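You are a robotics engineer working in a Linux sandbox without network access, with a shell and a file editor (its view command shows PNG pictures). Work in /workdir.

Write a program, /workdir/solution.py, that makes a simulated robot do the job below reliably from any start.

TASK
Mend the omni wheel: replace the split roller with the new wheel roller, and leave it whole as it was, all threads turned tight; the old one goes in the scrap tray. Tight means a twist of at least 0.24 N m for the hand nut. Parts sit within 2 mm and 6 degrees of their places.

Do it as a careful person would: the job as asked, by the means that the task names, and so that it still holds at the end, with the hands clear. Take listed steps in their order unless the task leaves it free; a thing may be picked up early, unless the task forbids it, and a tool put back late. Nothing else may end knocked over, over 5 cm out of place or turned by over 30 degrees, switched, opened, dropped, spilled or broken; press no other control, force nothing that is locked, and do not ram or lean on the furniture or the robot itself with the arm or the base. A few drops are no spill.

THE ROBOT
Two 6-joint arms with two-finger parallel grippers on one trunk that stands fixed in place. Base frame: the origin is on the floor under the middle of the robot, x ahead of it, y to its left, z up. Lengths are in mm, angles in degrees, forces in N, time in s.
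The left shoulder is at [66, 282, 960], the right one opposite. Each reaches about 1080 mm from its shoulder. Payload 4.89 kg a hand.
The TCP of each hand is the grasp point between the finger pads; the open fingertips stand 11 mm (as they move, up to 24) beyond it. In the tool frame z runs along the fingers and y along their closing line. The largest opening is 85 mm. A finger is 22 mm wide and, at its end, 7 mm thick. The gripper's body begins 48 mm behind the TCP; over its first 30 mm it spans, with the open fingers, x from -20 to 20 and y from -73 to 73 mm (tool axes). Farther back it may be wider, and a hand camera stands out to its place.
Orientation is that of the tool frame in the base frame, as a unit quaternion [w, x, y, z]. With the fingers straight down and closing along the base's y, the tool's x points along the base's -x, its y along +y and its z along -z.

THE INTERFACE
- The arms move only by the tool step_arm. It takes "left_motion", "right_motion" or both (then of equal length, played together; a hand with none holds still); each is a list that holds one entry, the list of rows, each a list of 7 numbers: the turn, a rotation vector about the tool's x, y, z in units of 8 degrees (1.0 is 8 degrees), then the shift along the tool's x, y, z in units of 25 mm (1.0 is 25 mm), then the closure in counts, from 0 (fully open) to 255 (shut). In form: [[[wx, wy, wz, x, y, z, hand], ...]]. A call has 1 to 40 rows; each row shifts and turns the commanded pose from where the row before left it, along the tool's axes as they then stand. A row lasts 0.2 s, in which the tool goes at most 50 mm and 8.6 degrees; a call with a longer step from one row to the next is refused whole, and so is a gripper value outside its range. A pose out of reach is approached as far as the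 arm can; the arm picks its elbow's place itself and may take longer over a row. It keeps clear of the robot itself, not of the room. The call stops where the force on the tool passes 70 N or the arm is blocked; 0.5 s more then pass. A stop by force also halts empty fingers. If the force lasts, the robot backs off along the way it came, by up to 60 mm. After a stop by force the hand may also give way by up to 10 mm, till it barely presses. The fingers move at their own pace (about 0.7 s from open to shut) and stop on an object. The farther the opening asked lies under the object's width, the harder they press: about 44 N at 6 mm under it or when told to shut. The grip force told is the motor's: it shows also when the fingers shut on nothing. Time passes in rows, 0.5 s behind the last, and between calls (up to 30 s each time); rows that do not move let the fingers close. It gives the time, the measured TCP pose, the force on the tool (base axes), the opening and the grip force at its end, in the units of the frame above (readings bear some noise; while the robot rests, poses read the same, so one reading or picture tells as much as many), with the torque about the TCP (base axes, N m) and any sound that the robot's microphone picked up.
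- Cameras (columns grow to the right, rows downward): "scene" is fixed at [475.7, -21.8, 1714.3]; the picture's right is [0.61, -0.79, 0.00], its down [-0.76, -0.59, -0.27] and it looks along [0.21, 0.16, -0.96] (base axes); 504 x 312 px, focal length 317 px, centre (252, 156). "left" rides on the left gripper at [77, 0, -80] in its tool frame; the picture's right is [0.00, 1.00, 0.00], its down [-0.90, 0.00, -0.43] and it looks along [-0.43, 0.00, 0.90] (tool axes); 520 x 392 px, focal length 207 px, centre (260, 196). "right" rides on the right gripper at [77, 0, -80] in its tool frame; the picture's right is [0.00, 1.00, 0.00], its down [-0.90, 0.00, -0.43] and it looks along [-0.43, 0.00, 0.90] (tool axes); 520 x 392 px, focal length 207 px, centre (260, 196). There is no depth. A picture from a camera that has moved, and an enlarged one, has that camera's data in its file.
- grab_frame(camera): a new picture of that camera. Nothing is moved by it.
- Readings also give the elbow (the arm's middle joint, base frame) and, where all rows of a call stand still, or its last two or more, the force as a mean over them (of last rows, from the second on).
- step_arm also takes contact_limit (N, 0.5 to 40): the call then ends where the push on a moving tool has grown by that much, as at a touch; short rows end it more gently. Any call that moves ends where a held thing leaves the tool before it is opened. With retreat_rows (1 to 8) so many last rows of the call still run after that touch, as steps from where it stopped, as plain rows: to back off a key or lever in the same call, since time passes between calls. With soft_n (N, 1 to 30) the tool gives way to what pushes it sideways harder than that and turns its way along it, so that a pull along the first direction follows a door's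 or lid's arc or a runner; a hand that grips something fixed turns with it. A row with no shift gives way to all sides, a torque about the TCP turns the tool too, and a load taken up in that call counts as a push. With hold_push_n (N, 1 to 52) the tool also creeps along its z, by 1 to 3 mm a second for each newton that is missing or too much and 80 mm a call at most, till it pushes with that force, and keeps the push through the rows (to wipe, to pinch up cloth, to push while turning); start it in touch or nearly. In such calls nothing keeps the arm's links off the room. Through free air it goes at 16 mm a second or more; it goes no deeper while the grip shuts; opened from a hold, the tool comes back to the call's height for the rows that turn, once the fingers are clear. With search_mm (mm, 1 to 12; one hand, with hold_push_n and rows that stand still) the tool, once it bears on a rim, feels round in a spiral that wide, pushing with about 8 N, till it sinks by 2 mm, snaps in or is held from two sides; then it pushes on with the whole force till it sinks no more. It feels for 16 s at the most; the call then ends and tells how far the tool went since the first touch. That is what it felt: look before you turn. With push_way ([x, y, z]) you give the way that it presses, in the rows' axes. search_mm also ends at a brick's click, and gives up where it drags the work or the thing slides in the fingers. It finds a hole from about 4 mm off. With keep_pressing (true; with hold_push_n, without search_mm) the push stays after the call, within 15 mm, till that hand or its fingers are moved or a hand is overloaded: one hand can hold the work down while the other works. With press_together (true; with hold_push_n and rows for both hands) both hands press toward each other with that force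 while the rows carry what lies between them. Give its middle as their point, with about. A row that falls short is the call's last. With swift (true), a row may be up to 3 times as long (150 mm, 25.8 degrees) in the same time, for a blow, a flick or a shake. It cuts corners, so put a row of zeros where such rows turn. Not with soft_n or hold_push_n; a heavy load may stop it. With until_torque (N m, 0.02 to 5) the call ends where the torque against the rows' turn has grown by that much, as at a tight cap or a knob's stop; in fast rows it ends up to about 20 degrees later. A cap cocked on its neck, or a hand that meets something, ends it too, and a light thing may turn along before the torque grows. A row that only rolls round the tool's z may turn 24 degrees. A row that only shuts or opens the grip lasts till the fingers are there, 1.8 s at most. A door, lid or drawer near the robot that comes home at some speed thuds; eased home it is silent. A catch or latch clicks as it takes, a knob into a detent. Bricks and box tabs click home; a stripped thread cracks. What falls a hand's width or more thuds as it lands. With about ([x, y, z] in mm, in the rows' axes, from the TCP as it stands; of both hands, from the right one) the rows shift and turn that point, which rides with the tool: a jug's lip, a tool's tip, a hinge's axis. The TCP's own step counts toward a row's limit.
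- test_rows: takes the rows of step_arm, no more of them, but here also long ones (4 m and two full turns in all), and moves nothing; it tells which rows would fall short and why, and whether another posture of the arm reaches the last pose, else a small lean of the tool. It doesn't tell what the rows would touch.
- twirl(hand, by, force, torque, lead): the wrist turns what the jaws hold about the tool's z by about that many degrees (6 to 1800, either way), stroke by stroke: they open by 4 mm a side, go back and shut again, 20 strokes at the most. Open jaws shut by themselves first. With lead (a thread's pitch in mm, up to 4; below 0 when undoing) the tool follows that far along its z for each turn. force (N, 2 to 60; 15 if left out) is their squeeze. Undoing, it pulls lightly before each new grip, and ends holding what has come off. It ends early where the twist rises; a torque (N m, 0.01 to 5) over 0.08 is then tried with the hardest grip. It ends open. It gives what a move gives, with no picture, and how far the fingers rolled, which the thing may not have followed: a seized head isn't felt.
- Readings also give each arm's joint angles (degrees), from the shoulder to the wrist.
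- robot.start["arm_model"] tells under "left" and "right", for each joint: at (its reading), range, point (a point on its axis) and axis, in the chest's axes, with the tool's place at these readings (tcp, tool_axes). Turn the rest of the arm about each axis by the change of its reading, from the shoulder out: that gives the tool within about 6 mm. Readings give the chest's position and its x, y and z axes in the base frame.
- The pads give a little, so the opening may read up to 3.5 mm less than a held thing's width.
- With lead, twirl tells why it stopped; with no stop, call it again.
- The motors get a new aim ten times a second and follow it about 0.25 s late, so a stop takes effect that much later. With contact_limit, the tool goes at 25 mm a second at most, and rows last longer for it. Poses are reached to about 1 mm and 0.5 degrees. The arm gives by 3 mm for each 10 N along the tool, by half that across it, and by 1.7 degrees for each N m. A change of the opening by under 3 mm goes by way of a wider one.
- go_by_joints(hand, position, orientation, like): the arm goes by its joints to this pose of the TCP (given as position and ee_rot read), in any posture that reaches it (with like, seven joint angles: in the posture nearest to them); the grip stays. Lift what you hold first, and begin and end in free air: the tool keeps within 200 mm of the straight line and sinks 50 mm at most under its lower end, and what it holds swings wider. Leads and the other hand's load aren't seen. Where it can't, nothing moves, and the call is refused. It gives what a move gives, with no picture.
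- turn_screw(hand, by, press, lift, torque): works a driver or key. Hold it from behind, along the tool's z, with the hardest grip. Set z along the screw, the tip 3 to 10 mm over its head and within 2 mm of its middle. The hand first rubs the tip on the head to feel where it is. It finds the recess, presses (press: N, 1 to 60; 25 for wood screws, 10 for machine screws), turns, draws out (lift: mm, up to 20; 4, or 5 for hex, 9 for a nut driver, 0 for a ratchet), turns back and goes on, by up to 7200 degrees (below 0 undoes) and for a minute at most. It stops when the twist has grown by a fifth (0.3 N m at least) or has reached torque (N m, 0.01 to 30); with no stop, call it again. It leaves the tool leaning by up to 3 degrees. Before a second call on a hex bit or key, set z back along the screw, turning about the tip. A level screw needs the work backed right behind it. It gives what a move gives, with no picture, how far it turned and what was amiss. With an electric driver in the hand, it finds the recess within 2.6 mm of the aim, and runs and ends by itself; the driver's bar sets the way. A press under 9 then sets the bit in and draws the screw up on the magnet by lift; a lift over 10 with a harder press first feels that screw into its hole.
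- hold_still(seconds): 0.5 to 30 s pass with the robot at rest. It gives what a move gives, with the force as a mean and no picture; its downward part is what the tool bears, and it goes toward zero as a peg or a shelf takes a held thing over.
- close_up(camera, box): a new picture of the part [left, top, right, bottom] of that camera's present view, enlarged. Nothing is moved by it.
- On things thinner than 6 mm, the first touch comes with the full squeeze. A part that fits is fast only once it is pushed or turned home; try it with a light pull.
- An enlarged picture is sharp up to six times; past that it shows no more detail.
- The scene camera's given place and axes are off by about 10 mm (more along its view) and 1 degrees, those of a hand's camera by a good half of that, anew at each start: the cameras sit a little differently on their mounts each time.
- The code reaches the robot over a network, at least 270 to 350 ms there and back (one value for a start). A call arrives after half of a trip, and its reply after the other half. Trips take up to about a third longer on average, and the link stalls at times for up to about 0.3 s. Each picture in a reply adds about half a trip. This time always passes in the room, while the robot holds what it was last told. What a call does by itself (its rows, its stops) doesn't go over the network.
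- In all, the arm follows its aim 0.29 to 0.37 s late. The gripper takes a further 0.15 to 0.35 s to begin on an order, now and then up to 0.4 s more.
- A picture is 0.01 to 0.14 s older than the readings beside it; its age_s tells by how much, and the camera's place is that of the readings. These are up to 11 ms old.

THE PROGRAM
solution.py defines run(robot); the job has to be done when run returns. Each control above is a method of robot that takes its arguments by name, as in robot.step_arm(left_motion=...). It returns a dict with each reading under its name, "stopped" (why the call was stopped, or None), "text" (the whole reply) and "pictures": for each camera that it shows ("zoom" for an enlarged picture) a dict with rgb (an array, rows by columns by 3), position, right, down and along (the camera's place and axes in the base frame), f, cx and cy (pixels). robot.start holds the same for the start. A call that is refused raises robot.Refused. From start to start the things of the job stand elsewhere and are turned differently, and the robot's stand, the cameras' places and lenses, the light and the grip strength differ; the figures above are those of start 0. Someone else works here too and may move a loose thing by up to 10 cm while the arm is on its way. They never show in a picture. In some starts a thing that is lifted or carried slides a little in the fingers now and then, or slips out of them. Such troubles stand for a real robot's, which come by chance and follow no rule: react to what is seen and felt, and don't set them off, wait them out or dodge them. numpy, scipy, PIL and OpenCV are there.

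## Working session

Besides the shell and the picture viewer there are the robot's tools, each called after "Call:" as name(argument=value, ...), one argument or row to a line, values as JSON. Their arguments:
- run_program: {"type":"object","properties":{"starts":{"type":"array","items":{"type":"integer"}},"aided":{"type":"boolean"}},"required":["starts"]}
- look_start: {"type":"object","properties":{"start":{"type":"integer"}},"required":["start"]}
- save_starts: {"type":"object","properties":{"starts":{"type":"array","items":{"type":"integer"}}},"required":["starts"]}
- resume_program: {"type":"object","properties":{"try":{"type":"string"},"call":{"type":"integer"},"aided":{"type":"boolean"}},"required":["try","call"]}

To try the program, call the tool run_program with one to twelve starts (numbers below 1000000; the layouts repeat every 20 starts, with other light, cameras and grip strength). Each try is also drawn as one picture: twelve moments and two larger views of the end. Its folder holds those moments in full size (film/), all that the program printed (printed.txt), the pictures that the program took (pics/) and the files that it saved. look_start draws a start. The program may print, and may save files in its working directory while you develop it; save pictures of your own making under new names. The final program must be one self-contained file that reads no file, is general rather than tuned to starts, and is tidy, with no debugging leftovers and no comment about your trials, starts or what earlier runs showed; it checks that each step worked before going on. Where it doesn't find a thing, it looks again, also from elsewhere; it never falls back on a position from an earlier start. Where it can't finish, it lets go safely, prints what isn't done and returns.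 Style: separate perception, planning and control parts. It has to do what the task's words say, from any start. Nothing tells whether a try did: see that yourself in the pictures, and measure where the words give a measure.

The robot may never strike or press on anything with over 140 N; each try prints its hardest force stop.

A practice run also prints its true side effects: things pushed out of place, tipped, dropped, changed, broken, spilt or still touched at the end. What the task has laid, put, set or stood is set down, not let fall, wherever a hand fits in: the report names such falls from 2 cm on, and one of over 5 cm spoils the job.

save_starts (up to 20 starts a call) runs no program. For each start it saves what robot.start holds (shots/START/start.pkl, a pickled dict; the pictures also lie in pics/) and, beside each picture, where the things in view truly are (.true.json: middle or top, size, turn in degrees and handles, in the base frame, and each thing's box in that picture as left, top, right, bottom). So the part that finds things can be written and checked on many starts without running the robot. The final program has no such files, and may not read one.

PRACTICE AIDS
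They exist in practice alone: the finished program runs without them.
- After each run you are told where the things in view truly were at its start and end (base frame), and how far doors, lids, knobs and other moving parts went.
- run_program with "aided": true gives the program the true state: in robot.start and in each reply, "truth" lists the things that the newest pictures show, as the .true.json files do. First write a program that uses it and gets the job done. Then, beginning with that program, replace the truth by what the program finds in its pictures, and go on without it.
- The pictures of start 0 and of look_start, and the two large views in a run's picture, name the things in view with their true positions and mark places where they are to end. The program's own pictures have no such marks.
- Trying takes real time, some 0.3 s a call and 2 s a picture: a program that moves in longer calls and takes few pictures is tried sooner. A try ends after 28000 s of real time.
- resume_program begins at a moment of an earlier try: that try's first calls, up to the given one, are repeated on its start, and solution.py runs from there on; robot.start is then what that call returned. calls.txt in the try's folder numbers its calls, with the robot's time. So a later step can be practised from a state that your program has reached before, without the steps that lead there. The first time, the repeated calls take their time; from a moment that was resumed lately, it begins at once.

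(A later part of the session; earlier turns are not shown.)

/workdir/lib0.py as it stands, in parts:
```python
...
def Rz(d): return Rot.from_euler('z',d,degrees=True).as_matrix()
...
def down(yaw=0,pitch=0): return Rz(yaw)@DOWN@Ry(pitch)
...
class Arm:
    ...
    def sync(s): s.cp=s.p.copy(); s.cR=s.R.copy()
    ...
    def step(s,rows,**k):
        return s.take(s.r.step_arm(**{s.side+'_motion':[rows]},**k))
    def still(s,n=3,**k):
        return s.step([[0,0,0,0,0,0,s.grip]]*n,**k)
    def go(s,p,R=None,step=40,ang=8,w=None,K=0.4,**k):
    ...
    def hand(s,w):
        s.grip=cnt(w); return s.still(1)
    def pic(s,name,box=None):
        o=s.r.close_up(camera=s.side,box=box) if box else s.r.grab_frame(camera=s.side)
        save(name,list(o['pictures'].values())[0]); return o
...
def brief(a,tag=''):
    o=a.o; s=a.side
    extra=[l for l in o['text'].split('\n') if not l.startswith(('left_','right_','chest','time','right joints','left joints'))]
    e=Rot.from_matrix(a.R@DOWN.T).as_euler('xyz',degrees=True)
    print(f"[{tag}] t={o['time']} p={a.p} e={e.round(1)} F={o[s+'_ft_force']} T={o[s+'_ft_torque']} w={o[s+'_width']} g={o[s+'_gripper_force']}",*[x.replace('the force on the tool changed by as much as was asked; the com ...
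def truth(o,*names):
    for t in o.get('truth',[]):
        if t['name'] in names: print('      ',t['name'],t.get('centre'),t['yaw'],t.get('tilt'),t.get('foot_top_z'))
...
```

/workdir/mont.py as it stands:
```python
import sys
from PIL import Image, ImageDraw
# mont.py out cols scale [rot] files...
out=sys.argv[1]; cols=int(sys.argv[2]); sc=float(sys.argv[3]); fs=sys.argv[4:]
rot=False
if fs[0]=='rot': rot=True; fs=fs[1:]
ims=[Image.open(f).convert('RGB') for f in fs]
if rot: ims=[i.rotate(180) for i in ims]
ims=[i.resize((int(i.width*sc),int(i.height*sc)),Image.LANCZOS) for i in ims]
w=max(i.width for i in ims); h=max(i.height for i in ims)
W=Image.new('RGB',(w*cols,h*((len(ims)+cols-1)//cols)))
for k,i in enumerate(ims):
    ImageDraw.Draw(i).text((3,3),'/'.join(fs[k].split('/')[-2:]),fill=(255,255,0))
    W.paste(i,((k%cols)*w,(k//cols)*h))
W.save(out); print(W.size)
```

View /workdir/v/a.png

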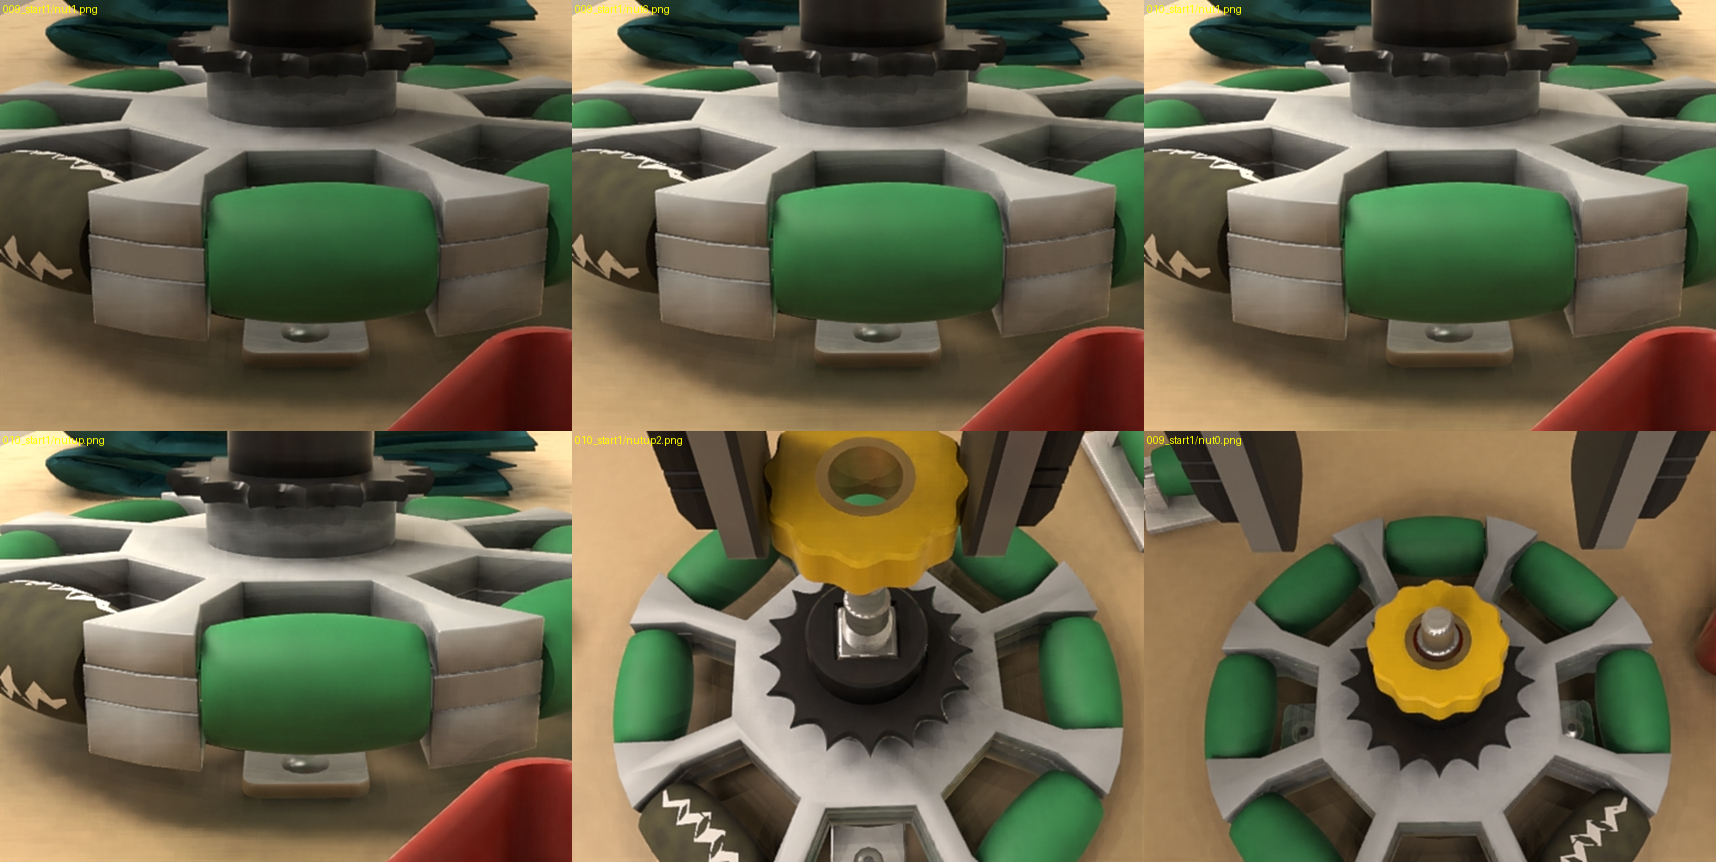

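```bash
cd /workdir; cat > main.py <<'E'
def run(robot):
    a=Arm(robot,'left'); b=Arm(robot,'right')
    C=np.array([686,14,0.]); Z=[173,130,347,260]; up=lambda z: np.array([0,0,z])
    def fine(p,R,tol=0.4):
        for i in range(5):
            e=np.array(p)-a.p
            if np.hypot(*e[:2])<tol and i>0: break
            a.go(p,R,K=0.3)
        brief(a,f'fine{i}')
    def put(P,z,R,wo,name):
        a.go([*P,a.cp[2]],R); a.go([*P,z+8],R,step=25)
        a.go([*P,z-4],R,step=2,contact_limit=3); brief(a,'set'); truth(a.o,name)
        a.hand(wo); a.go([*P,850],R); truth(a.pic(name.replace(' ','_')+'_table',Z),name)
    z=836; R=down(-45)
    a.go(C+up(z),down(45),w=48); a.go(C+up(z),R); a.hand(0)
    a.step([[0,0,-22.5/8,0,0,-1.75/16/25,255]]*8); a.sync()
    a.go(a.cp+up(25),step=3); brief(a,'nut up'); a.go(C+up(870),down(45)); a.go(C+up(870),R)
    b.go(b.cp+[-20,-20,15]); b.pic('side0',[173,170,347,300])
    put((570,90),758,R,48,'hand nut')
    a.go(C+up(870),R,w=40); a.pic('spr0',Z)
    a.go(C+up(814.5),R,step=10); a.hand(0); brief(a,'spr grip'); a.pic('spr_held0',Z)
    a.go(a.cp+up(20),step=2,contact_limit=3); brief(a,'spr up'); truth(a.o,'drive sprocket','wheel hub','wheel cover')
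    a.go(C+up(865),step=5); brief(a,'spr up'); a.pic('spr_held1',Z); b.pic('side1',[173,170,347,300])
    put((520,30),769.5,R,40,'drive sprocket')
    a.go(C+up(870),R,w=52); a.pic('cov0',Z)
    a.go(C+up(800.5),R,step=10); a.hand(0); brief(a,'cov grip'); a.pic('cov_held0')
    a.go(a.cp+up(38),step=2,contact_limit=4); brief(a,'cov up'); truth(a.o,'wheel hub','wheel cover')
    a.go(C+up(870),step=5); brief(a,'cov up'); a.pic('cov_held1'); b.pic('side2',[173,170,347,300])
    put((700,175),773.5,R,52,'wheel cover')
    a.go([700,175,880],R); a.pic('cov_table2')
    a.go(C+up(870),R,w=30); a.pic('hub0',Z); a.pic('hub1'); b.pic('side3',[173,170,347,300])
    S=np.array([624,13,0.]); Rr=down(-89)
    a.go(S+up(860),Rr); a.pic('old0',Z)
    a.go(S+up(805),Rr); fine(S+up(805),Rr); a.pic('old1',Z)
    a.go(S+up(782),Rr,step=2,contact_limit=3); brief(a,'old at'); a.hand(0); brief(a,'old grip'); a.pic('old_held0',Z)
    a.go(a.cp+up(12),step=2,contact_limit=6); brief(a,'old up'); truth(a.o,'wheel hub','split roller')
    a.go(S+up(815),step=5); brief(a,'old up'); a.pic('old_held1',Z); b.pic('side4',[173,170,347,300])
    b.go(b.cp+[-50,-100,200])
    put((595,-122),773,Rr,36,'split roller')
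    a.go(S+up(850),Rr); a.go(S+up(815),Rr,w=60); a.pic('slot0',Z)
    a.go(S+[30,0,815],down(180-89,25)) if False else None
    a.go(S+[0,-35,815],down(-89,25)); a.pic('slot1',[200,150,320,240])
    a.go(S+up(870),Rr)
    N=np.array([827,3,0.]); Rn=down(-120)
    a.go(N+up(870),Rn,w=34); a.go(N+up(820),Rn); a.pic('new0',Z)
    fine(N+up(800),Rn); a.pic('new1',Z)
    a.go(N+up(775),Rn,step=2,contact_limit=3); brief(a,'new at'); a.hand(0); brief(a,'new grip'); a.pic('new_held0',Z)
    a.go(a.cp+up(12),step=2,contact_limit=6); brief(a,'new up'); truth(a.o,'roller cradle')
    a.go(N+up(870),Rn); a.pic('new_held1',Z)
    a.go(S+up(870),Rr); a.go(S+up(795),Rr); fine(S+up(795),Rr); a.pic('new_held2',Z)
    a.go(S+up(778),Rr,step=1,contact_limit=4); brief(a,'new in'); truth(a.pic('new_in',Z),'wheel roller')
    a.hand(30); a.go(S+up(850),Rr,step=10); truth(a.pic('new_done',Z),'wheel roller')
E
cat lib0.py main.py > solution.py
```

```text
(no output)
```

Call:
resume_program(
  try="009_start1",
  call=51,
  aided=true,
)

```text
start 1: the program ran to its end; ended at 470 s after 108 calls; force stops 0; side effects: none; picture: runs/011_start1/film.png
truly, at the start (base frame, mm): wheel roller middle [642.0, -30.0, 764.0], turned -45.0 degrees; wheel roller middle [686.0, -48.0, 764.0], turned 0.0 degrees; wheel roller middle [730.0, -30.0, 764.0], turned 45.0 degrees; wheel roller middle [748.0, 14.0, 764.0], turned 90.0 degrees; wheel roller middle [730.0, 58.0, 764.0], turned 135.0 degrees; wheel roller middle [686.0, 76.0, 764.0], turned 180.0 degrees; wheel roller middle [642.0, 58.0, 764.0], turned -135.0 degrees; wheel roller middle [827.0, 3.0, 757.0], turned -120.0 degrees; wheel cover middle [686.0, 14.0, 776.0], turned -135.0 degrees; drive sprocket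 middle [686.0, 14.0, 793.0], turned -135.0 degrees; hand nut middle [686.0, 14.0, 808.0], turned -135.0 degrees; hub cap middle [686.0, 14.0, 824.0], turned -135.0 degrees; split roller middle [624.0, 14.0, 764.0], turned -90.0 degrees; omni scrap top [595.0, -122.0, 744.0], turned -169.0 degrees; wheel leaflet middle [866.0, -207.0, 873.0], turned -144.0 degrees; wheel hub middle [686.0, 14.0, 789.0], turned -135.0 degrees
truly, at the end (base frame, mm): wheel roller middle [643.0, -31.0, 764.0], turned -43.0 degrees; wheel roller middle [687.0, -48.0, 764.0], turned 1.0 degrees; wheel roller middle [731.0, -29.0, 764.0], turned 47.0 degrees; wheel roller middle [748.0, 16.0, 764.0], turned 92.0 degrees; wheel roller middle [728.0, 59.0, 764.0], turned 136.0 degrees; wheel roller middle [684.0, 76.0, 764.0], turned -178.0 degrees; wheel roller middle [641.0, 56.0, 764.0], turned -133.0 degrees; wheel roller middle [624.0, 13.0, 770.0], turned -88.0 degrees; wheel cover middle [698.0, 176.0, 749.0], turned -133.0 degrees; drive sprocket middle [521.0, 28.0, 748.0], turned -133.0 degrees; hand nut middle [572.0, 89.0, 747.0], turned -139.0 degrees; hub cap middle [626.0, 124.0, 747.0], turned -45.0 degrees; split roller middle [594.0, -120.0, 755.0], turned -89.0 degrees; omni scrap top [595.0, -122.0, 744.0], turned -169.0 degrees; wheel hub middle [686.0, 14.0, 789.0], turned -134.0 degrees; scrap tray middle [595.0, -122.0, 753.0], turned -169.0 degrees
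21.1 g=39.5
[old up] t=408.3 p=[623.7  12.6 796.3] e=[ -0.2   0.  -89. ] F=[0.8, 0.1, -0.6] T=[0.0, 0.01, 0.01] w=21.1 g=39.6
       split roller [623.0, 14.0, 776.0] -90.0 14 [763.0, 789.0]
       wheel hub [686.0, 14.0, 789.0] -134.0 0 [752.0, 825.0]
[old up] t=410.1 p=[624.2  13.6 815. ] e=[ -0.2   0.  -89. ] F=[0.0, 0.8, 0.1] T=[0.02, 0.02, 0.03] w=21.1 g=39.4
[set] t=418.7 p=[ 594.8 -121.1  775.1] e=[  0.2  -0.1 -88.6] F=[-0.6, 0.0, 0.8] T=[0.02, 0.0, 0.0] w=21.1 g=39.5 stopped in row 6 (left hand): TOUCH
       split roller [595.0, -120.0, 755.0] -89.0 13 [742.0, 768.0]
       split roller [594.0, -120.0, 755.0] -89.0 11 [742.0, 767.0]
[fine4] t=441.2 p=[826.4   2.7 800.3] e=[   0.     0.3 -120.4] F=[-0.6, -0.6, -0.1] T=[0.01, -0.05, -0.01] w=34.2 g=0.2
[new at] t=445.6 p=[827.4   5.  775.4] e=[   0.     0.3 -120.4] F=[0.5, -0.6, -0.1] T=[0.0, 0.06, 0.01] w=34.2 g=0.0
[new grip] t=447.2 p=[827.2   5.  775.4] e=[  -0.3   -0.2 -119.9] F=[0.0, -1.0, 0.2] T=[-0.03, 0.01, -0.01] w=21.3 g=39.8
[new up] t=450.0 p=[828.2   3.8 787.8] e=[  -0.3   -0.2 -119.9] F=[0.8, 0.4, -0.9] T=[-0.02, 0.0, 0.0] w=21.3 g=39.6
       roller cradle [826.0, 2.0, 749.0] -120.0 0 [740.0, 758.0]
[fine4] t=462.0 p=[623.8  12.5 794.5] e=[ -0.1  -0.1 -89. ] F=[-0.1, 0.2, -0.1] T=[0.01, -0.06, -0.02] w=21.3 g=40.0
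[new in] t=464.7 p=[623.9  13.3 793.6] e=[  0.    0.3 -89.1] F=[-0.4, 0.7, 0.8] T=[0.02, 0.04, 0.0] w=21.3 g=40.0 stopped in row 5 (left hand): TOUCH
       wheel roller [643.0, -30.0, 764.0] -44.0 15 [751.0, 777.0]
       wheel roller [687.0, -48.0, 764.0] 1.0 15 [751.0, 777.0]
       wheel roller [731.0, -29.0, 764.0] 46.0 15 [751.0, 777.0]
       wheel roller [748.0, 16.0, 764.0] 91.0 15 [751.0, 777.0]
       wheel roller [729.0, 59.0, 764.0] 136.0 15 [751.0, 777.0]
       wheel roller [685.0, 76.0, 764.0] -179.0 15 [751.0, 777.0]
       wheel roller [641.0, 57.0, 764.0] -134.0 15 [751.0, 777.0]
       wheel roller [624.0, 12.0, 775.0] -89.0 15 [762.0, 789.0]
       wheel roller [643.0, -31.0, 764.0] -43.0 15 [751.0, 777.0]
       wheel roller [687.0, -48.0, 764.0] 1.0 15 [751.0, 777.0]
       wheel roller [731.0, -29.0, 764.0] 47.0 15 [751.0, 777.0]
       wheel roller [748.0, 16.0, 764.0] 92.0 15 [751.0, 777.0]
       wheel roller [728.0, 59.0, 764.0] 136.0 15 [751.0, 777.0]
       wheel roller [684.0, 76.0, 764.0] -178.0 15 [751.0, 777.0]
       wheel roller [641.0, 56.0, 764.0] -133.0 15 [751.0, 777.0]
       wheel roller [624.0, 13.0, 770.0] -88.0 21 [751.0, 788.0]
```

```bash
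cd /workdir/runs/011_start1; cut -c1-200 printed.txt; tail -1 calls.txt
```

```text
[nut up] t=315.6 p=[686.3  15.5 862.9] e=[ -0.   -0.3 135.1] F=[0.0, 0.2, -1.1] T=[0.0, -0.03, -0.04] w=36.1 g=39.9
[set] t=329.9 p=[571.1  89.7 765.5] e=[ -0.1  -0.1 -45.2] F=[0.4, 0.4, 0.8] T=[0.01, 0.02, -0.01] w=36.1 g=39.9 stopped in row 3 (left hand): TOUCH
       hand nut [572.0, 89.0, 747.0] -139.0 0 [740.0, 754.0]
       hand nut [572.0, 89.0, 747.0] -139.0 0 [740.0, 754.0]
[spr grip] t=341.1 p=[685.3  14.1 812.8] e=[  0.1   0.1 -45.2] F=[0.9, 1.4, 1.0] T=[0.01, -0.08, 0.01] w=30.2 g=39.4
[spr up] t=344.8 p=[685.9  13.  831.8] e=[ -0.    0.1 -45.2] F=[-0.3, -1.0, 0.1] T=[-0.02, 0.02, -0.03] w=30.2 g=40.3
       wheel cover [686.0, 14.0, 776.0] -134.0 0 [767.0, 785.0]
       drive sprocket [686.0, 13.0, 812.0] -134.0 0 [804.0, 820.0]
       wheel hub [686.0, 14.0, 789.0] -134.0 0 [752.0, 825.0]
[spr up] t=347.1 p=[685.1  14.9 865. ] e=[ -0.    0.1 -45.2] F=[0.6, 0.1, -0.1] T=[0.01, -0.02, -0.01] w=30.2 g=39.8
[set] t=354.7 p=[520.5  28.6 767.6] e=[  0.1  -0.1 -44.7] F=[0.1, -0.2, 1.3] T=[0.0, 0.0, -0.02] w=30.2 g=39.3 stopped in row 6 (left hand): TOUCH
       drive sprocket [521.0, 28.0, 748.0] -133.0 0 [740.0, 756.0]
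       drive sprocket [521.0, 28.0, 748.0] -133.0 0 [740.0, 756.0]
[cov grip] t=366.0 p=[686.7  12.9 800.5] e=[ -0.    0.1 -45.2] F=[0.6, 0.6, 0.5] T=[-0.01, -0.01, 0.03] w=39.6 g=39.2
[cov up] t=368.1 p=[686.9  12.8 801.7] e=[ -0.    0.1 -45.2] F=[0.5, -0.3, -1.1] T=[0.03, 0.01, -0.01] w=39.6 g=39.4 stopped in row 3 (left hand): TOUCH
       wheel cover [685.0, 14.0, 777.0] -134.0 0 [768.0, 786.0]
       wheel hub [686.0, 14.0, 789.0] -134.0 0 [752.0, 825.0]
[cov up] t=371.9 p=[683.4  13.4 868.8] e=[  0.   -0.1 -45.2] F=[0.0, -0.1, -1.0] T=[-0.01, -0.01, -0.02] w=39.6 g=40.2
[set] t=379.5 p=[699.6 175.5 773.3] e=[  0.   -0.1 -44.7] F=[-0.3, 0.1, -0.5] T=[0.01, -0.03, -0.04] w=39.6 g=39.9 stopped in row 7 (left hand): TOUCH
       wheel cover [698.0, 177.0, 749.0] -133.0 0 [740.0, 758.0]
       wheel cover [698.0, 176.0, 749.0] -133.0 0 [740.0, 758.0]
[fine4] t=399.6 p=[623.5  12.5 805.2] e=[  0.3  -0.2 -89.1] F=[-0.1, 0.0, 0.1] T=[-0.01, -0.01, 0.02] w=29.9 g=0.1
[old at] t=403.8 p=[624.2  12.4 784.5] e=[  0.3  -0.2 -89.1] F=[-0.1, 0.4, 0.1] T=[0.01, -0.03, -0.04] w=29.9 g=0.5 stopped in row 12 (left hand): TOUCH
[old grip] t=405.4 p=[624.2  12.4 784.5] e=[  0.3  -0.2 -89.1] F=[-0.1, 0.0, 0.2] T=[-0.01, -0.01, -0.02] w=21.1 g=39.5
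[old up] t=408.3 p=[623.7  12.6 796.3] e=[ -0.2   0.  -89. ] F=[0.8, 0.1, -0.6] T=[0.0, 0.01, 0.01] w=21.1 g=39.6
       split roller [623.0, 14.0, 776.0] -90.0 14 [763.0, 789.0]
       wheel hub [686.0, 14.0, 789.0] -134.0 0 [752.0, 825.0]
[old up] t=410.1 p=[624.2  13.6 815. ] e=[ -0.2   0.  -89. ] F=[0.0, 0.8, 0.1] T=[0.02, 0.02, 0.03] w=21.1 g=39.4
[set] t=418.7 p=[ 594.8 -121.1  775.1] e=[  0.2  -0.1 -88.6] F=[-0.6, 0.0, 0.8] T=[0.02, 0.0, 0.0] w=21.1 g=39.5 stopped in row 6 (left hand): TOUCH
       split roller [595.0, -120.0, 755.0] -89.0 13 [742.0, 768.0]
       split roller [594.0, -120.0, 755.0] -89.0 11 [742.0, 767.0]
[fine4] t=441.2 p=[826.4   2.7 800.3] e=[   0.     0.3 -120.4] F=[-0.6, -0.6, -0.1] T=[0.01, -0.05, -0.01] w=34.2 g=0.2
[new at] t=445.6 p=[827.4   5.  775.4] e=[   0.     0.3 -120.4] F=[0.5, -0.6, -0.1] T=[0.0, 0.06, 0.01] w=34.2 g=0.0
[new grip] t=447.2 p=[827.2   5.  775.4] e=[  -0.3   -0.2 -119.9] F=[0.0, -1.0, 0.2] T=[-0.03, 0.01, -0.01] w=21.3 g=39.8
[new up] t=450.0 p=[828.2   3.8 787.8] e=[  -0.3   -0.2 -119.9] F=[0.8, 0.4, -0.9] T=[-0.02, 0.0, 0.0] w=21.3 g=39.6
       roller cradle [826.0, 2.0, 749.0] -120.0 0 [740.0, 758.0]
[fine4] t=462.0 p=[623.8  12.5 794.5] e=[ -0.1  -0.1 -89. ] F=[-0.1, 0.2, -0.1] T=[0.01, -0.06, -0.02] w=21.3 g=40.0
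[new in] t=464.7 p=[623.9  13.3 793.6] e=[  0.    0.3 -89.1] F=[-0.4, 0.7, 0.8] T=[0.02, 0.04, 0.0] w=21.3 g=40.0 stopped in row 5 (left hand): TOUCH
       wheel roller [643.0, -30.0, 764.0] -44.0 15 [751.0, 777.0]
       wheel roller [687.0, -48.0, 764.0] 1.0 15 [751.0, 777.0]
       wheel roller [731.0, -29.0, 764.0] 46.0 15 [751.0, 777.0]
       wheel roller [748.0, 16.0, 764.0] 91.0 15 [751.0, 777.0]
       wheel roller [729.0, 59.0, 764.0] 136.0 15 [751.0, 777.0]
       wheel roller [685.0, 76.0, 764.0] -179.0 15 [751.0, 777.0]
       wheel roller [641.0, 57.0, 764.0] -134.0 15 [751.0, 777.0]
       wheel roller [624.0, 12.0, 775.0] -89.0 15 [762.0, 789.0]
       wheel roller [643.0, -31.0, 764.0] -43.0 15 [751.0, 777.0]
       wheel roller [687.0, -48.0, 764.0] 1.0 15 [751.0, 777.0]
       wheel roller [731.0, -29.0, 764.0] 47.0 15 [751.0, 777.0]
       wheel roller [748.0, 16.0, 764.0] 92.0 15 [751.0, 777.0]
       wheel roller [728.0, 59.0, 764.0] 136.0 15 [751.0, 777.0]
       wheel roller [684.0, 76.0, 764.0] -178.0 15 [751.0, 777.0]
       wheel roller [641.0, 56.0, 764.0] -133.0 15 [751.0, 777.0]
       wheel roller [624.0, 13.0, 770.0] -88.0 21 [751.0, 788.0]
159 469.5 s close_up
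```

```bash
cd /workdir/runs/011_start1; python3 ../../mont.py ../../v/a.png 3 1.15 rot hub0.png old1.png old_held1.png slot0.png slot1.png side4.png new1.png new_in.png new_done.png
```

```text
(1794, 1350)
```

View /workdir/v/a.png

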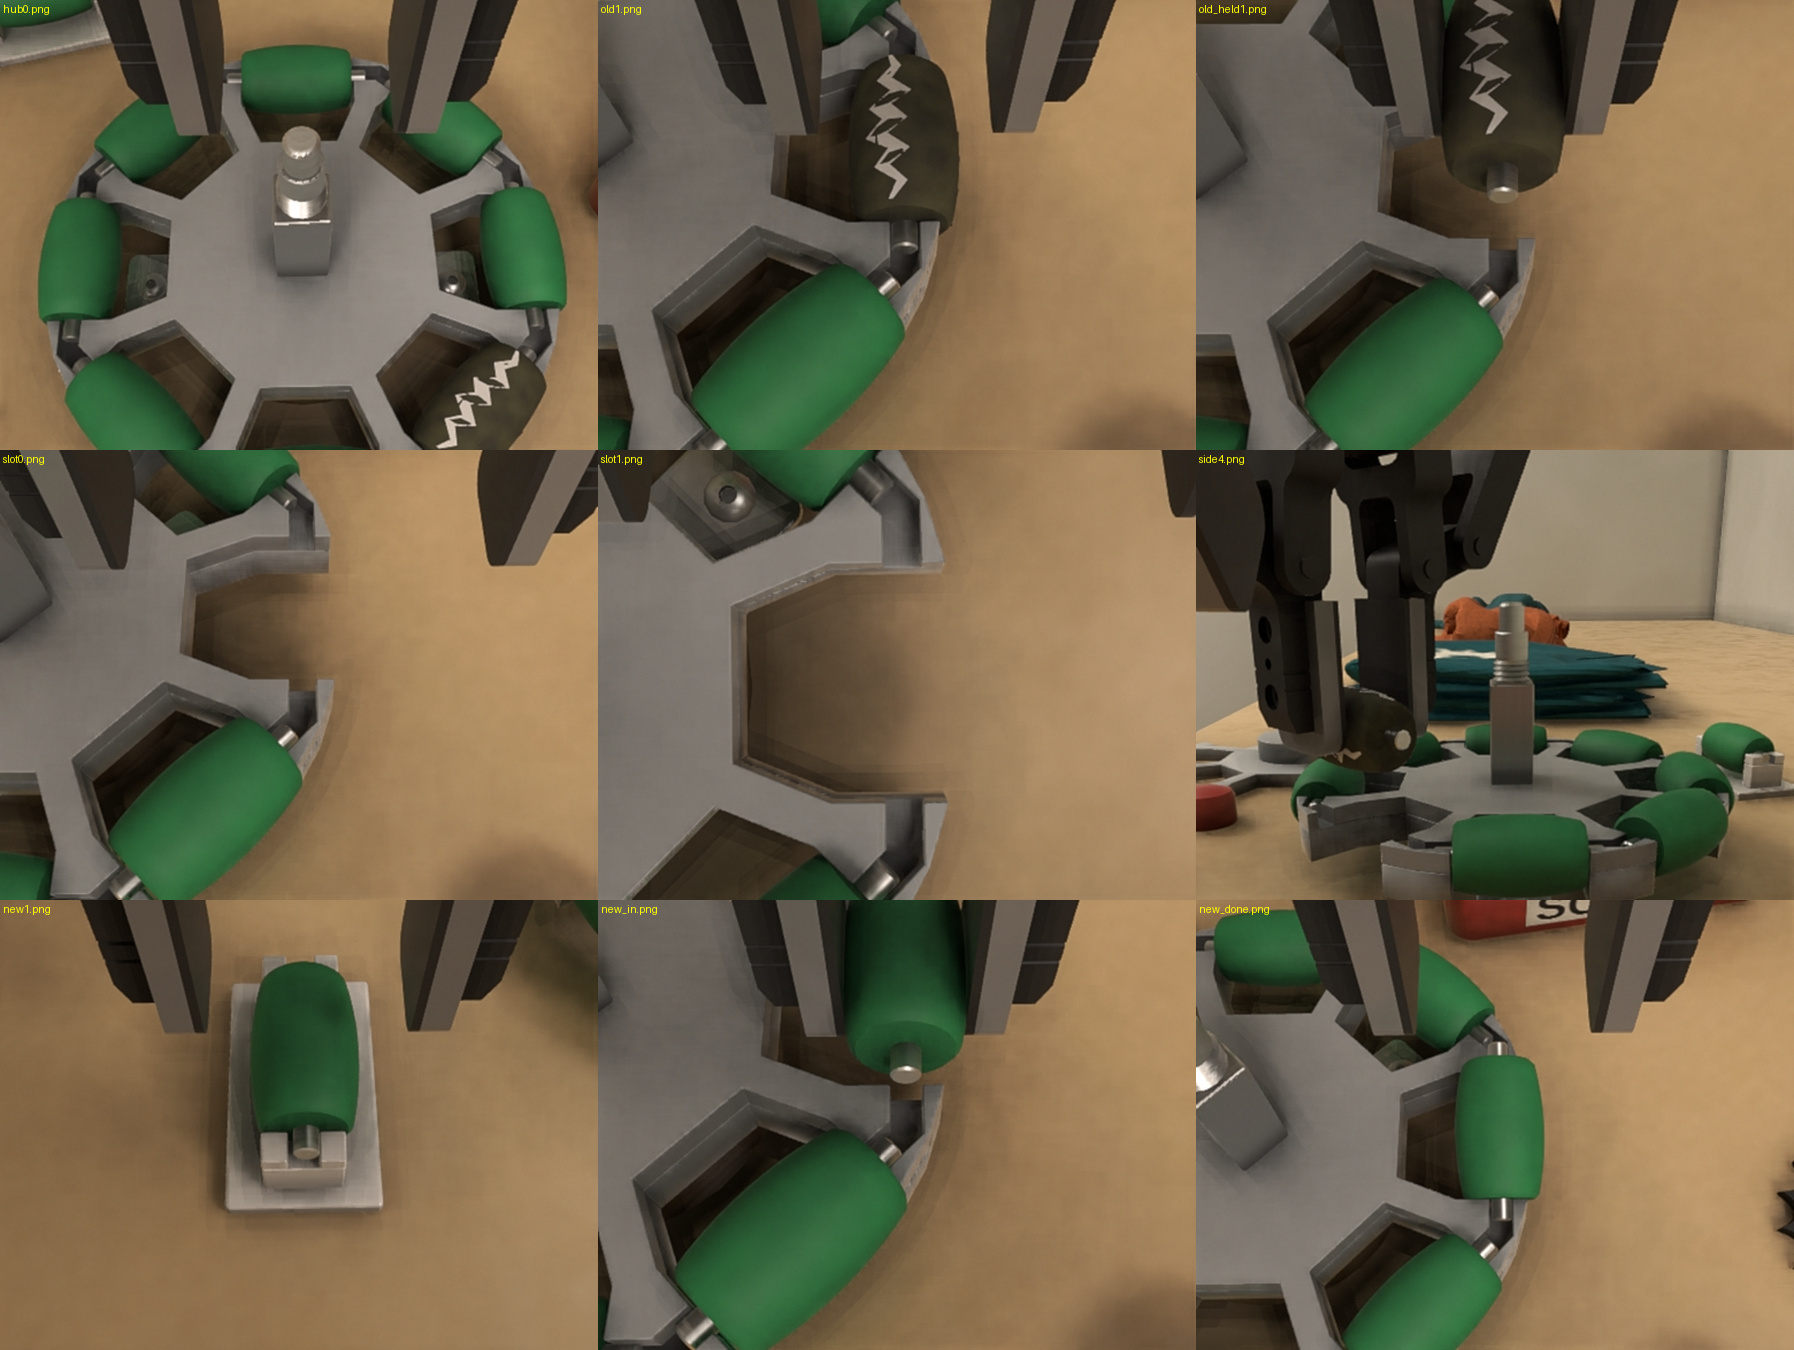

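```bash
cd /workdir; cat > main.py <<'E'
def run(robot):
    T={}
    for t in robot.start['truth']:
        if t['name']=='wheel roller' and t['centre'][2]>760: continue
        T[t['name']]=t
    C=np.array(T['hub cap']['centre'])*[1,1,0]; up=lambda z: np.array([0,0,z])
    side='left' if C[1]>-100 else 'right'
    a=Arm(robot,side); sg=1 if side=='left' else -1
    base=np.array([60,420*sg,0]); d=C-base; az=np.degrees(np.arctan2(d[1],d[0])+sg*np.arcsin(133/np.linalg.norm(d)))
    def view(target,yaw,pitch,dist,name,off=(0,0),box=None):
        R=down(yaw,pitch); cam=np.array(target)+Rz(yaw)@[off[0],off[1],0]-R@np.array([-.431,0,.902])*dist
        a.go(cam-R@[77,0,-80],R,step=48,ang=8.5); a.pic(name,box)
    a.go([a.p[0],a.p[1],1090])
    view(C+up(740),az+60*sg,10,470,'s0')
    B=[130,70,390,266]
    view(C+up(790),az+60*sg,0,230,'v0',box=B)
    view(C+up(790),az,20,190,'v1',box=B)
    view(C+up(790),az-60*sg,-10,200,'v2',box=B)
    view(C+up(790),az-120*sg,0,180,'v3',box=B)
    view(C+up(790),az-120*sg,0,300,'s1',off=(0,0))
    N=np.array(T['wheel roller']['centre']); y=T['wheel roller']['yaw']; y=az+(y-az+90)%180-90
    a.go(C+up(920),down(az-30*sg))
    a.go(N*[1,1,0]+up(880),down(y),w=34); a.pic('n0',B)
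    a.go(N*[1,1,0]+up(805),down(y)); a.pic('n1',[173,130,347,260])
    a.go(N*[1,1,0]+up(900),down(y))
    pickle.dump(T,open('T.pkl','wb'))
    k=int(abs(C[0]+C[1]+N[0]))%4
    for i in range(6):
        p=a.p.copy(); t=a.o['time']
        if k==0: a.still(1,hold_push_n=3)
        if k==1: a.step([[0,0,0,0,0,4/25,a.grip]],contact_limit=3)
        if k==2: a.step([[0,0,0,0,0,4/25,a.grip]])
        if k==3: a.step([[0,0,0,0,0,2/25,a.grip]],hold_push_n=1)
        print(k,a.p-p,round(a.o['time']-t,2),a.o['stopped'])
        if a.p[2]<870: a.sync(); a.go(N*[1,1,0]+up(900))
E
cat lib0.py main.py > solution.py; python3 - <<'E'
for s,c,n in [(0,775+45,629),(3,580+49,734),(5,629,597),(13,545-325,711),(14,770,814),(17,629,750),(12,700,645),(18,700,729),(9,771,813),(16,629,619)]: print(s,(c+n)%4)
E
```

```text
0 1
3 3
5 2
13 3
14 0
17 3
12 1
18 1
9 0
16 0
```

Call:
run_program(
  starts=[0,5,13,14,17,12],
  aided=true,
)

```text
start 0: the program ran to its end; ended at 36 s after 25 calls; force stops 0; side effects: none; picture: runs/012_start0/film.png
truly, at the start (base frame, mm): wheel roller middle [775.0, -17.0, 764.0], turned 0.0 degrees; wheel roller middle [819.0, 1.0, 764.0], turned 45.0 degrees; wheel roller middle [837.0, 45.0, 764.0], turned 90.0 degrees; wheel roller middle [819.0, 89.0, 764.0], turned 135.0 degrees; wheel roller middle [775.0, 107.0, 764.0], turned 180.0 degrees; wheel roller middle [731.0, 89.0, 764.0], turned -135.0 degrees; wheel roller middle [713.0, 45.0, 764.0], turned -90.0 degrees; wheel roller middle [629.0, 93.0, 757.0], turned -107.0 degrees; wheel cover middle [775.0, 45.0, 776.0], turned -90.0 degrees; drive sprocket middle [775.0, 45.0, 793.0], turned -90.0 degrees; hand nut middle [775.0, 45.0, 808.0], turned -90.0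 degrees; hub cap middle [775.0, 45.0, 824.0], turned -90.0 degrees; split roller middle [731.0, 1.0, 764.0], turned -45.0 degrees; omni scrap top [688.0, -124.0, 744.0], turned 63.0 degrees; scrap tray middle [688.0, -124.0, 753.0], turned 63.0 degrees; folded t-shirt middle [778.0, 384.0, 771.0], turned -89.0 degrees
truly, at the end (base frame, mm): wheel roller middle [775.0, -17.0, 764.0], turned 0.0 degrees; wheel roller middle [819.0, 1.0, 764.0], turned 45.0 degrees; wheel roller middle [837.0, 45.0, 764.0], turned 90.0 degrees; wheel roller middle [819.0, 89.0, 764.0], turned 135.0 degrees; wheel roller middle [775.0, 107.0, 764.0], turned 180.0 degrees; wheel roller middle [731.0, 89.0, 764.0], turned -135.0 degrees; wheel roller middle [713.0, 45.0, 764.0], turned -90.0 degrees; wheel roller middle [629.0, 93.0, 757.0], turned -107.0 degrees; wheel cover middle [775.0, 45.0, 776.0], turned -90.0 degrees; drive sprocket middle [775.0, 45.0, 793.0], turned -90.0 degrees; hand nut middle [775.0, 45.0, 808.0], turned -90.0 degrees; hub cap middle [775.0, 45.0, 824.0], turned -90.0 degrees; split roller middle [731.0, 1.0, 764.0], turned -45.0 degrees; omni scrap top [688.0, -124.0, 744.0], turned 63.0 degrees; roller cradle middle [630.0, 93.0, 749.0], turned -107.0 degrees; wheel hub middle [775.0, 45.0, 789.0], turned -90.0 degrees
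1 [-0.6 -0.8 -4.2] 1.2 None
1 [ 0.1  0.  -3.8] 1.1 None
1 [ 0.  -0.1 -4.4] 1.1 None
1 [ 0.  0. -5.] 1.1 None
1 [-0.2  0.1 -3.8] 1.2 None
1 [ 0.1 -0.1 -4.2] 1.1 None

start 5: the program ran to its end; ended at 38 s after 25 calls; force stops 0; side effects: none; picture: runs/012_start5/film.png
truly, at the start (base frame, mm): wheel roller middle [536.0, 6.0, 764.0], turned -45.0 degrees; wheel roller middle [580.0, -13.0, 764.0], turned 0.0 degrees; wheel roller middle [624.0, 6.0, 764.0], turned 45.0 degrees; wheel roller middle [642.0, 49.0, 764.0], turned 90.0 degrees; wheel roller middle [624.0, 93.0, 764.0], turned 135.0 degrees; wheel roller middle [580.0, 111.0, 764.0], turned 180.0 degrees; wheel roller middle [536.0, 93.0, 764.0], turned -135.0 degrees; wheel roller middle [597.0, 229.0, 757.0], turned -164.0 degrees; wheel cover middle [580.0, 49.0, 776.0], turned -135.0 degrees; drive sprocket middle [580.0, 49.0, 793.0], turned -135.0 degrees; hand nut middle [580.0, 49.0, 808.0], turned -135.0 degrees; hub cap middle [580.0, 49.0, 824.0], turned -135.0 degrees; split roller middle [518.0, 49.0, 764.0], turned -90.0 degrees; omni scrap top [497.0, 166.0, 744.0], turned 38.0 degrees; roller cradle middle [597.0, 228.0, 749.0], turned -164.0 degrees; scrap tray middle [497.0, 166.0, 753.0], turned 38.0 degrees
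truly, at the end (base frame, mm): wheel roller middle [536.0, 6.0, 764.0], turned -45.0 degrees; wheel roller middle [580.0, -13.0, 764.0], turned 0.0 degrees; wheel roller middle [624.0, 6.0, 764.0], turned 45.0 degrees; wheel roller middle [642.0, 49.0, 764.0], turned 90.0 degrees; wheel roller middle [624.0, 93.0, 764.0], turned 135.0 degrees; wheel roller middle [580.0, 111.0, 764.0], turned 180.0 degrees; wheel roller middle [536.0, 93.0, 764.0], turned -135.0 degrees; wheel roller middle [597.0, 229.0, 757.0], turned -164.0 degrees; wheel cover middle [580.0, 49.0, 776.0], turned -135.0 degrees; drive sprocket middle [580.0, 49.0, 793.0], turned -135.0 degrees; hand nut middle [580.0, 49.0, 808.0], turned -135.0 degrees; hub cap middle [580.0, 49.0, 824.0], turned -135.0 degrees; split roller middle [518.0, 49.0, 764.0], turned -90.0 degrees; omni scrap top [497.0, 166.0, 744.0], turned 38.0 degrees; roller cradle middle [597.0, 228.0, 749.0], turned -164.0 degrees; scrap tray middle [497.0, 166.0, 753.0], turned 38.0 degrees
2 [ 1.8  0.4 -3.6] 1.3 None
2 [-0.8  0.4 -4.4] 1.2 None
2 [-0.3 -0.1 -4.2] 1.3 None
2 [ 1.  -0.4 -3. ] 1.2 None
2 [ 0.5  0.6 -4.3] 1.2 None
2 [ 0.  -0.2 -4.4] 1.3 None

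start 13: the program ran to its end; ended at 34 s after 25 calls; force stops 0; side effects: none; picture: runs/012_start13/film.png
truly, at the start (base frame, mm): wheel roller middle [483.0, -325.0, 764.0], turned -90.0 degrees; wheel roller middle [501.0, -369.0, 764.0], turned -45.0 degrees; wheel roller middle [545.0, -387.0, 764.0], turned 0.0 degrees; wheel roller middle [589.0, -369.0, 764.0], turned 45.0 degrees; wheel roller middle [607.0, -325.0, 764.0], turned 90.0 degrees; wheel roller middle [589.0, -281.0, 764.0], turned 135.0 degrees; wheel roller middle [545.0, -263.0, 764.0], turned -180.0 degrees; wheel roller middle [711.0, -401.0, 757.0], turned -143.0 degrees; wheel cover middle [545.0, -325.0, 776.0], turned -180.0 degrees; drive sprocket middle [545.0, -325.0, 793.0], turned -180.0 degrees; hand nut middle [545.0, -325.0, 808.0], turned -180.0 degrees; hub cap middle [545.0, -325.0, 824.0], turned -180.0 degrees; split roller middle [501.0, -281.0, 764.0], turned -135.0 degrees; omni scrap top [384.0, -285.0, 744.0], turned 150.0 degrees; wheel leaflet middle [502.0, -671.0, 873.0], turned 178.0 degrees; wheel hub middle [545.0, -325.0, 789.0], turned -180.0 degrees
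truly, at the end (base frame, mm): wheel roller middle [483.0, -325.0, 764.0], turned -90.0 degrees; wheel roller middle [501.0, -369.0, 764.0], turned -45.0 degrees; wheel roller middle [545.0, -387.0, 764.0], turned 0.0 degrees; wheel roller middle [589.0, -369.0, 764.0], turned 45.0 degrees; wheel roller middle [607.0, -325.0, 764.0], turned 90.0 degrees; wheel roller middle [589.0, -281.0, 764.0], turned 135.0 degrees; wheel roller middle [545.0, -263.0, 764.0], turned -180.0 degrees; wheel roller middle [711.0, -401.0, 757.0], turned -143.0 degrees; wheel cover middle [545.0, -325.0, 776.0], turned -180.0 degrees; drive sprocket middle [545.0, -325.0, 793.0], turned -180.0 degrees; hand nut middle [545.0, -325.0, 808.0], turned -180.0 degrees; hub cap middle [545.0, -325.0, 824.0], turned -180.0 degrees; split roller middle [501.0, -281.0, 764.0], turned -135.0 degrees; omni scrap top [384.0, -285.0, 744.0], turned 150.0 degrees; roller cradle middle [712.0, -401.0, 749.0], turned -143.0 degrees; folded t-shirt middle [884.0, -327.0, 771.0], turned -179.0 degrees
3 [-0.2  0.  -1.8] 1.1 None
3 [ 0.2  0.1 -3.4] 1.1 None
3 [-0.1  0.2 -1.9] 1.1 None
3 [ 0.1 -0.2 -2. ] 1.1 None
3 [ 0.3 -0.2 -2.7] 1.1 None
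3 [-0.3  0.  -2.3] 1.1 None

start 14: the program ran to its end; ended at 37 s after 25 calls; force stops 0; side effects: none; picture: runs/012_start14/film.png
truly, at the start (base frame, mm): wheel roller middle [677.0, 6.0, 764.0], turned -45.0 degrees; wheel roller middle [721.0, -13.0, 764.0], turned 0.0 degrees; wheel roller middle [765.0, 6.0, 764.0], turned 45.0 degrees; wheel roller middle [783.0, 49.0, 764.0], turned 90.0 degrees; wheel roller middle [765.0, 93.0, 764.0], turned 135.0 degrees; wheel roller middle [721.0, 111.0, 764.0], turned 180.0 degrees; wheel roller middle [677.0, 93.0, 764.0], turned -135.0 degrees; wheel roller middle [814.0, 194.0, 757.0], turned -134.0 degrees; wheel cover middle [721.0, 49.0, 776.0], turned -135.0 degrees; drive sprocket middle [721.0, 49.0, 793.0], turned -135.0 degrees; hand nut middle [721.0, 49.0, 808.0], turned -135.0 degrees; hub cap middle [721.0, 49.0, 824.0], turned -135.0 degrees; split roller middle [659.0, 49.0, 764.0], turned -90.0 degrees; omni scrap top [530.0, -10.0, 744.0], turned -125.0 degrees; wheel leaflet middle [892.0, -154.0, 873.0], turned -132.0 degrees; scrap tray middle [530.0, -10.0, 753.0], turned -125.0 degrees
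truly, at the end (base frame, mm): wheel roller middle [677.0, 6.0, 764.0], turned -45.0 degrees; wheel roller middle [721.0, -13.0, 764.0], turned 0.0 degrees; wheel roller middle [765.0, 6.0, 764.0], turned 45.0 degrees; wheel roller middle [783.0, 49.0, 764.0], turned 90.0 degrees; wheel roller middle [765.0, 93.0, 764.0], turned 135.0 degrees; wheel roller middle [721.0, 111.0, 764.0], turned 180.0 degrees; wheel roller middle [677.0, 93.0, 764.0], turned -135.0 degrees; wheel roller middle [814.0, 194.0, 757.0], turned -134.0 degrees; wheel cover middle [721.0, 49.0, 776.0], turned -135.0 degrees; drive sprocket middle [721.0, 49.0, 793.0], turned -135.0 degrees; hand nut middle [721.0, 49.0, 808.0], turned -135.0 degrees; hub cap middle [721.0, 49.0, 824.0], turned -135.0 degrees; split roller middle [659.0, 49.0, 764.0], turned -90.0 degrees; omni scrap top [530.0, -10.0, 744.0], turned -125.0 degrees; roller cradle middle [815.0, 194.0, 749.0], turned -134.0 degrees; folded t-shirt middle [963.0, 287.0, 771.0], turned -134.0 degrees
0 [ 0.1 -0.1 -1.1] 1.2 None
0 [-0.1  0.2 -1. ] 1.2 None
0 [-0.1 -0.2 -1. ] 1.1 None
0 [ 0.   0.1 -2.2] 1.2 None
0 [-0.1  0.1 -1.1] 1.2 None
0 [ 0.3 -0.2 -1. ] 1.2 None

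start 17: the program ran to its end; ended at 35 s after 25 calls; force stops 0; side effects: none; picture: runs/012_start17/film.png
truly, at the start (base frame, mm): wheel roller middle [536.0, 6.0, 764.0], turned -45.0 degrees; wheel roller middle [580.0, -13.0, 764.0], turned 0.0 degrees; wheel roller middle [624.0, 6.0, 764.0], turned 45.0 degrees; wheel roller middle [642.0, 49.0, 764.0], turned 90.0 degrees; wheel roller middle [624.0, 93.0, 764.0], turned 135.0 degrees; wheel roller middle [580.0, 111.0, 764.0], turned 180.0 degrees; wheel roller middle [536.0, 93.0, 764.0], turned -135.0 degrees; wheel roller middle [750.0, 116.0, 757.0], turned -107.0 degrees; wheel cover middle [580.0, 49.0, 776.0], turned -135.0 degrees; drive sprocket middle [580.0, 49.0, 793.0], turned -135.0 degrees; hand nut middle [580.0, 49.0, 808.0], turned -135.0 degrees; hub cap middle [580.0, 49.0, 824.0], turned -135.0 degrees; split roller middle [518.0, 49.0, 764.0], turned -90.0 degrees; omni scrap top [506.0, -100.0, 744.0], turned -103.0 degrees; wheel hub middle [580.0, 49.0, 789.0], turned -135.0 degrees; folded t-shirt middle [821.0, 287.0, 771.0], turned -134.0 degrees
truly, at the end (base frame, mm): wheel roller middle [536.0, 6.0, 764.0], turned -45.0 degrees; wheel roller middle [580.0, -13.0, 764.0], turned 0.0 degrees; wheel roller middle [624.0, 6.0, 764.0], turned 45.0 degrees; wheel roller middle [642.0, 49.0, 764.0], turned 90.0 degrees; wheel roller middle [624.0, 93.0, 764.0], turned 135.0 degrees; wheel roller middle [580.0, 111.0, 764.0], turned 180.0 degrees; wheel roller middle [536.0, 93.0, 764.0], turned -135.0 degrees; wheel roller middle [750.0, 116.0, 757.0], turned -107.0 degrees; wheel cover middle [580.0, 49.0, 776.0], turned -135.0 degrees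; drive sprocket middle [580.0, 49.0, 793.0], turned -135.0 degrees; hand nut middle [580.0, 49.0, 808.0], turned -135.0 degrees; hub cap middle [580.0, 49.0, 824.0], turned -135.0 degrees; split roller middle [518.0, 49.0, 764.0], turned -90.0 degrees; omni scrap top [506.0, -100.0, 744.0], turned -103.0 degrees; roller cradle middle [751.0, 116.0, 749.0], turned -107.0 degrees; folded t-shirt middle [821.0, 287.0, 771.0], turned -134.0 degrees
3 [ 0.1 -0.2 -1.9] 1.1 None
3 [ 0.1  0.1 -3. ] 1.2 None
3 [-0.1  0.1 -1.8] 1.1 None
3 [ 0.  -0.1 -3.2] 1.2 None
3 [ 0.1 -0.1 -1.9] 1.2 None
3 [-0.3  0.2 -2.2] 1.1 None

start 12: the program ran to its end; ended at 36 s after 25 calls; force stops 0; side effects: none; picture: runs/012_start12/film.png
truly, at the start (base frame, mm): wheel roller middle [536.0, 76.0, 764.0], turned -45.0 degrees; wheel roller middle [580.0, 58.0, 764.0], turned 0.0 degrees; wheel roller middle [624.0, 76.0, 764.0], turned 45.0 degrees; wheel roller middle [642.0, 120.0, 764.0], turned 90.0 degrees; wheel roller middle [624.0, 164.0, 764.0], turned 135.0 degrees; wheel roller middle [580.0, 182.0, 764.0], turned 180.0 degrees; wheel roller middle [536.0, 164.0, 764.0], turned -135.0 degrees; wheel roller middle [645.0, 227.0, 757.0], turned -142.0 degrees; wheel cover middle [580.0, 120.0, 776.0], turned -135.0 degrees; drive sprocket middle [580.0, 120.0, 793.0], turned -135.0 degrees; hand nut middle [580.0, 120.0, 808.0], turned -135.0 degrees; hub cap middle [580.0, 120.0, 824.0], turned -135.0 degrees; split roller middle [518.0, 120.0, 764.0], turned -90.0 degrees; omni scrap top [467.0, -34.0, 744.0], turned -145.0 degrees; scrap tray middle [467.0, -34.0, 753.0], turned -145.0 degrees; roller cradle middle [646.0, 226.0, 749.0], turned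 -142.0 degrees
truly, at the end (base frame, mm): wheel roller middle [536.0, 76.0, 764.0], turned -45.0 degrees; wheel roller middle [580.0, 58.0, 764.0], turned 0.0 degrees; wheel roller middle [624.0, 76.0, 764.0], turned 45.0 degrees; wheel roller middle [642.0, 120.0, 764.0], turned 90.0 degrees; wheel roller middle [624.0, 164.0, 764.0], turned 135.0 degrees; wheel roller middle [580.0, 182.0, 764.0], turned 180.0 degrees; wheel roller middle [536.0, 164.0, 764.0], turned -135.0 degrees; wheel roller middle [645.0, 227.0, 757.0], turned -142.0 degrees; wheel cover middle [580.0, 120.0, 776.0], turned -135.0 degrees; drive sprocket middle [580.0, 120.0, 793.0], turned -135.0 degrees; hand nut middle [580.0, 120.0, 808.0], turned -135.0 degrees; hub cap middle [580.0, 120.0, 824.0], turned -135.0 degrees; split roller middle [518.0, 120.0, 764.0], turned -90.0 degrees; omni scrap top [467.0, -34.0, 744.0], turned -145.0 degrees; roller cradle middle [646.0, 226.0, 749.0], turned -142.0 degrees; wheel hub middle [580.0, 120.0, 789.0], turned -135.0 degrees
1 [ 0.5  0.2 -3.2] 1.2 None
1 [ 0.8  0.1 -4.1] 1.1 None
1 [-0.1  0.9 -4.7] 1.2 None
1 [ 1.1  0.1 -4.1] 1.1 None
1 [-1.  -0.1 -5. ] 1.2 None
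1 [ 0.   0.2 -3. ] 1.2 None
```

```bash
cd /workdir/runs; ls; for d in 01[2-7]_*; do echo $d; tail -1 $d/calls.txt; cut -c1-150 $d/printed.txt; done
```

```text
002_start1
003_start1
004_start1
005_start1
006_start1
007_start1
008_start1
009_start1
010_start1
011_start1
012_start0
012_start12
012_start13
012_start14
012_start17
012_start5
012_start0
25 36.3 s step_arm
1 [-0.6 -0.8 -4.2] 1.2 None
1 [ 0.1  0.  -3.8] 1.1 None
1 [ 0.  -0.1 -4.4] 1.1 None
1 [ 0.  0. -5.] 1.1 None
1 [-0.2  0.1 -3.8] 1.2 None
1 [ 0.1 -0.1 -4.2] 1.1 None
012_start12
25 35.8 s step_arm
1 [ 0.5  0.2 -3.2] 1.2 None
1 [ 0.8  0.1 -4.1] 1.1 None
1 [-0.1  0.9 -4.7] 1.2 None
1 [ 1.1  0.1 -4.1] 1.1 None
1 [-1.  -0.1 -5. ] 1.2 None
1 [ 0.   0.2 -3. ] 1.2 None
012_start13
25 34.0 s step_arm
3 [-0.2  0.  -1.8] 1.1 None
3 [ 0.2  0.1 -3.4] 1.1 None
3 [-0.1  0.2 -1.9] 1.1 None
3 [ 0.1 -0.2 -2. ] 1.1 None
3 [ 0.3 -0.2 -2.7] 1.1 None
3 [-0.3  0.  -2.3] 1.1 None
012_start14
25 36.7 s step_arm
0 [ 0.1 -0.1 -1.1] 1.2 None
0 [-0.1  0.2 -1. ] 1.2 None
0 [-0.1 -0.2 -1. ] 1.1 None
0 [ 0.   0.1 -2.2] 1.2 None
0 [-0.1  0.1 -1.1] 1.2 None
0 [ 0.3 -0.2 -1. ] 1.2 None
012_start17
25 34.8 s step_arm
3 [ 0.1 -0.2 -1.9] 1.1 None
3 [ 0.1  0.1 -3. ] 1.2 None
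3 [-0.1  0.1 -1.8] 1.1 None
3 [ 0.  -0.1 -3.2] 1.2 None
3 [ 0.1 -0.1 -1.9] 1.2 None
3 [-0.3  0.2 -2.2] 1.1 None
012_start5
25 37.4 s step_arm
2 [ 1.8  0.4 -3.6] 1.3 None
2 [-0.8  0.4 -4.4] 1.2 None
2 [-0.3 -0.1 -4.2] 1.3 None
2 [ 1.  -0.4 -3. ] 1.2 None
2 [ 0.5  0.6 -4.3] 1.2 None
2 [ 0.  -0.2 -4.4] 1.3 None
```

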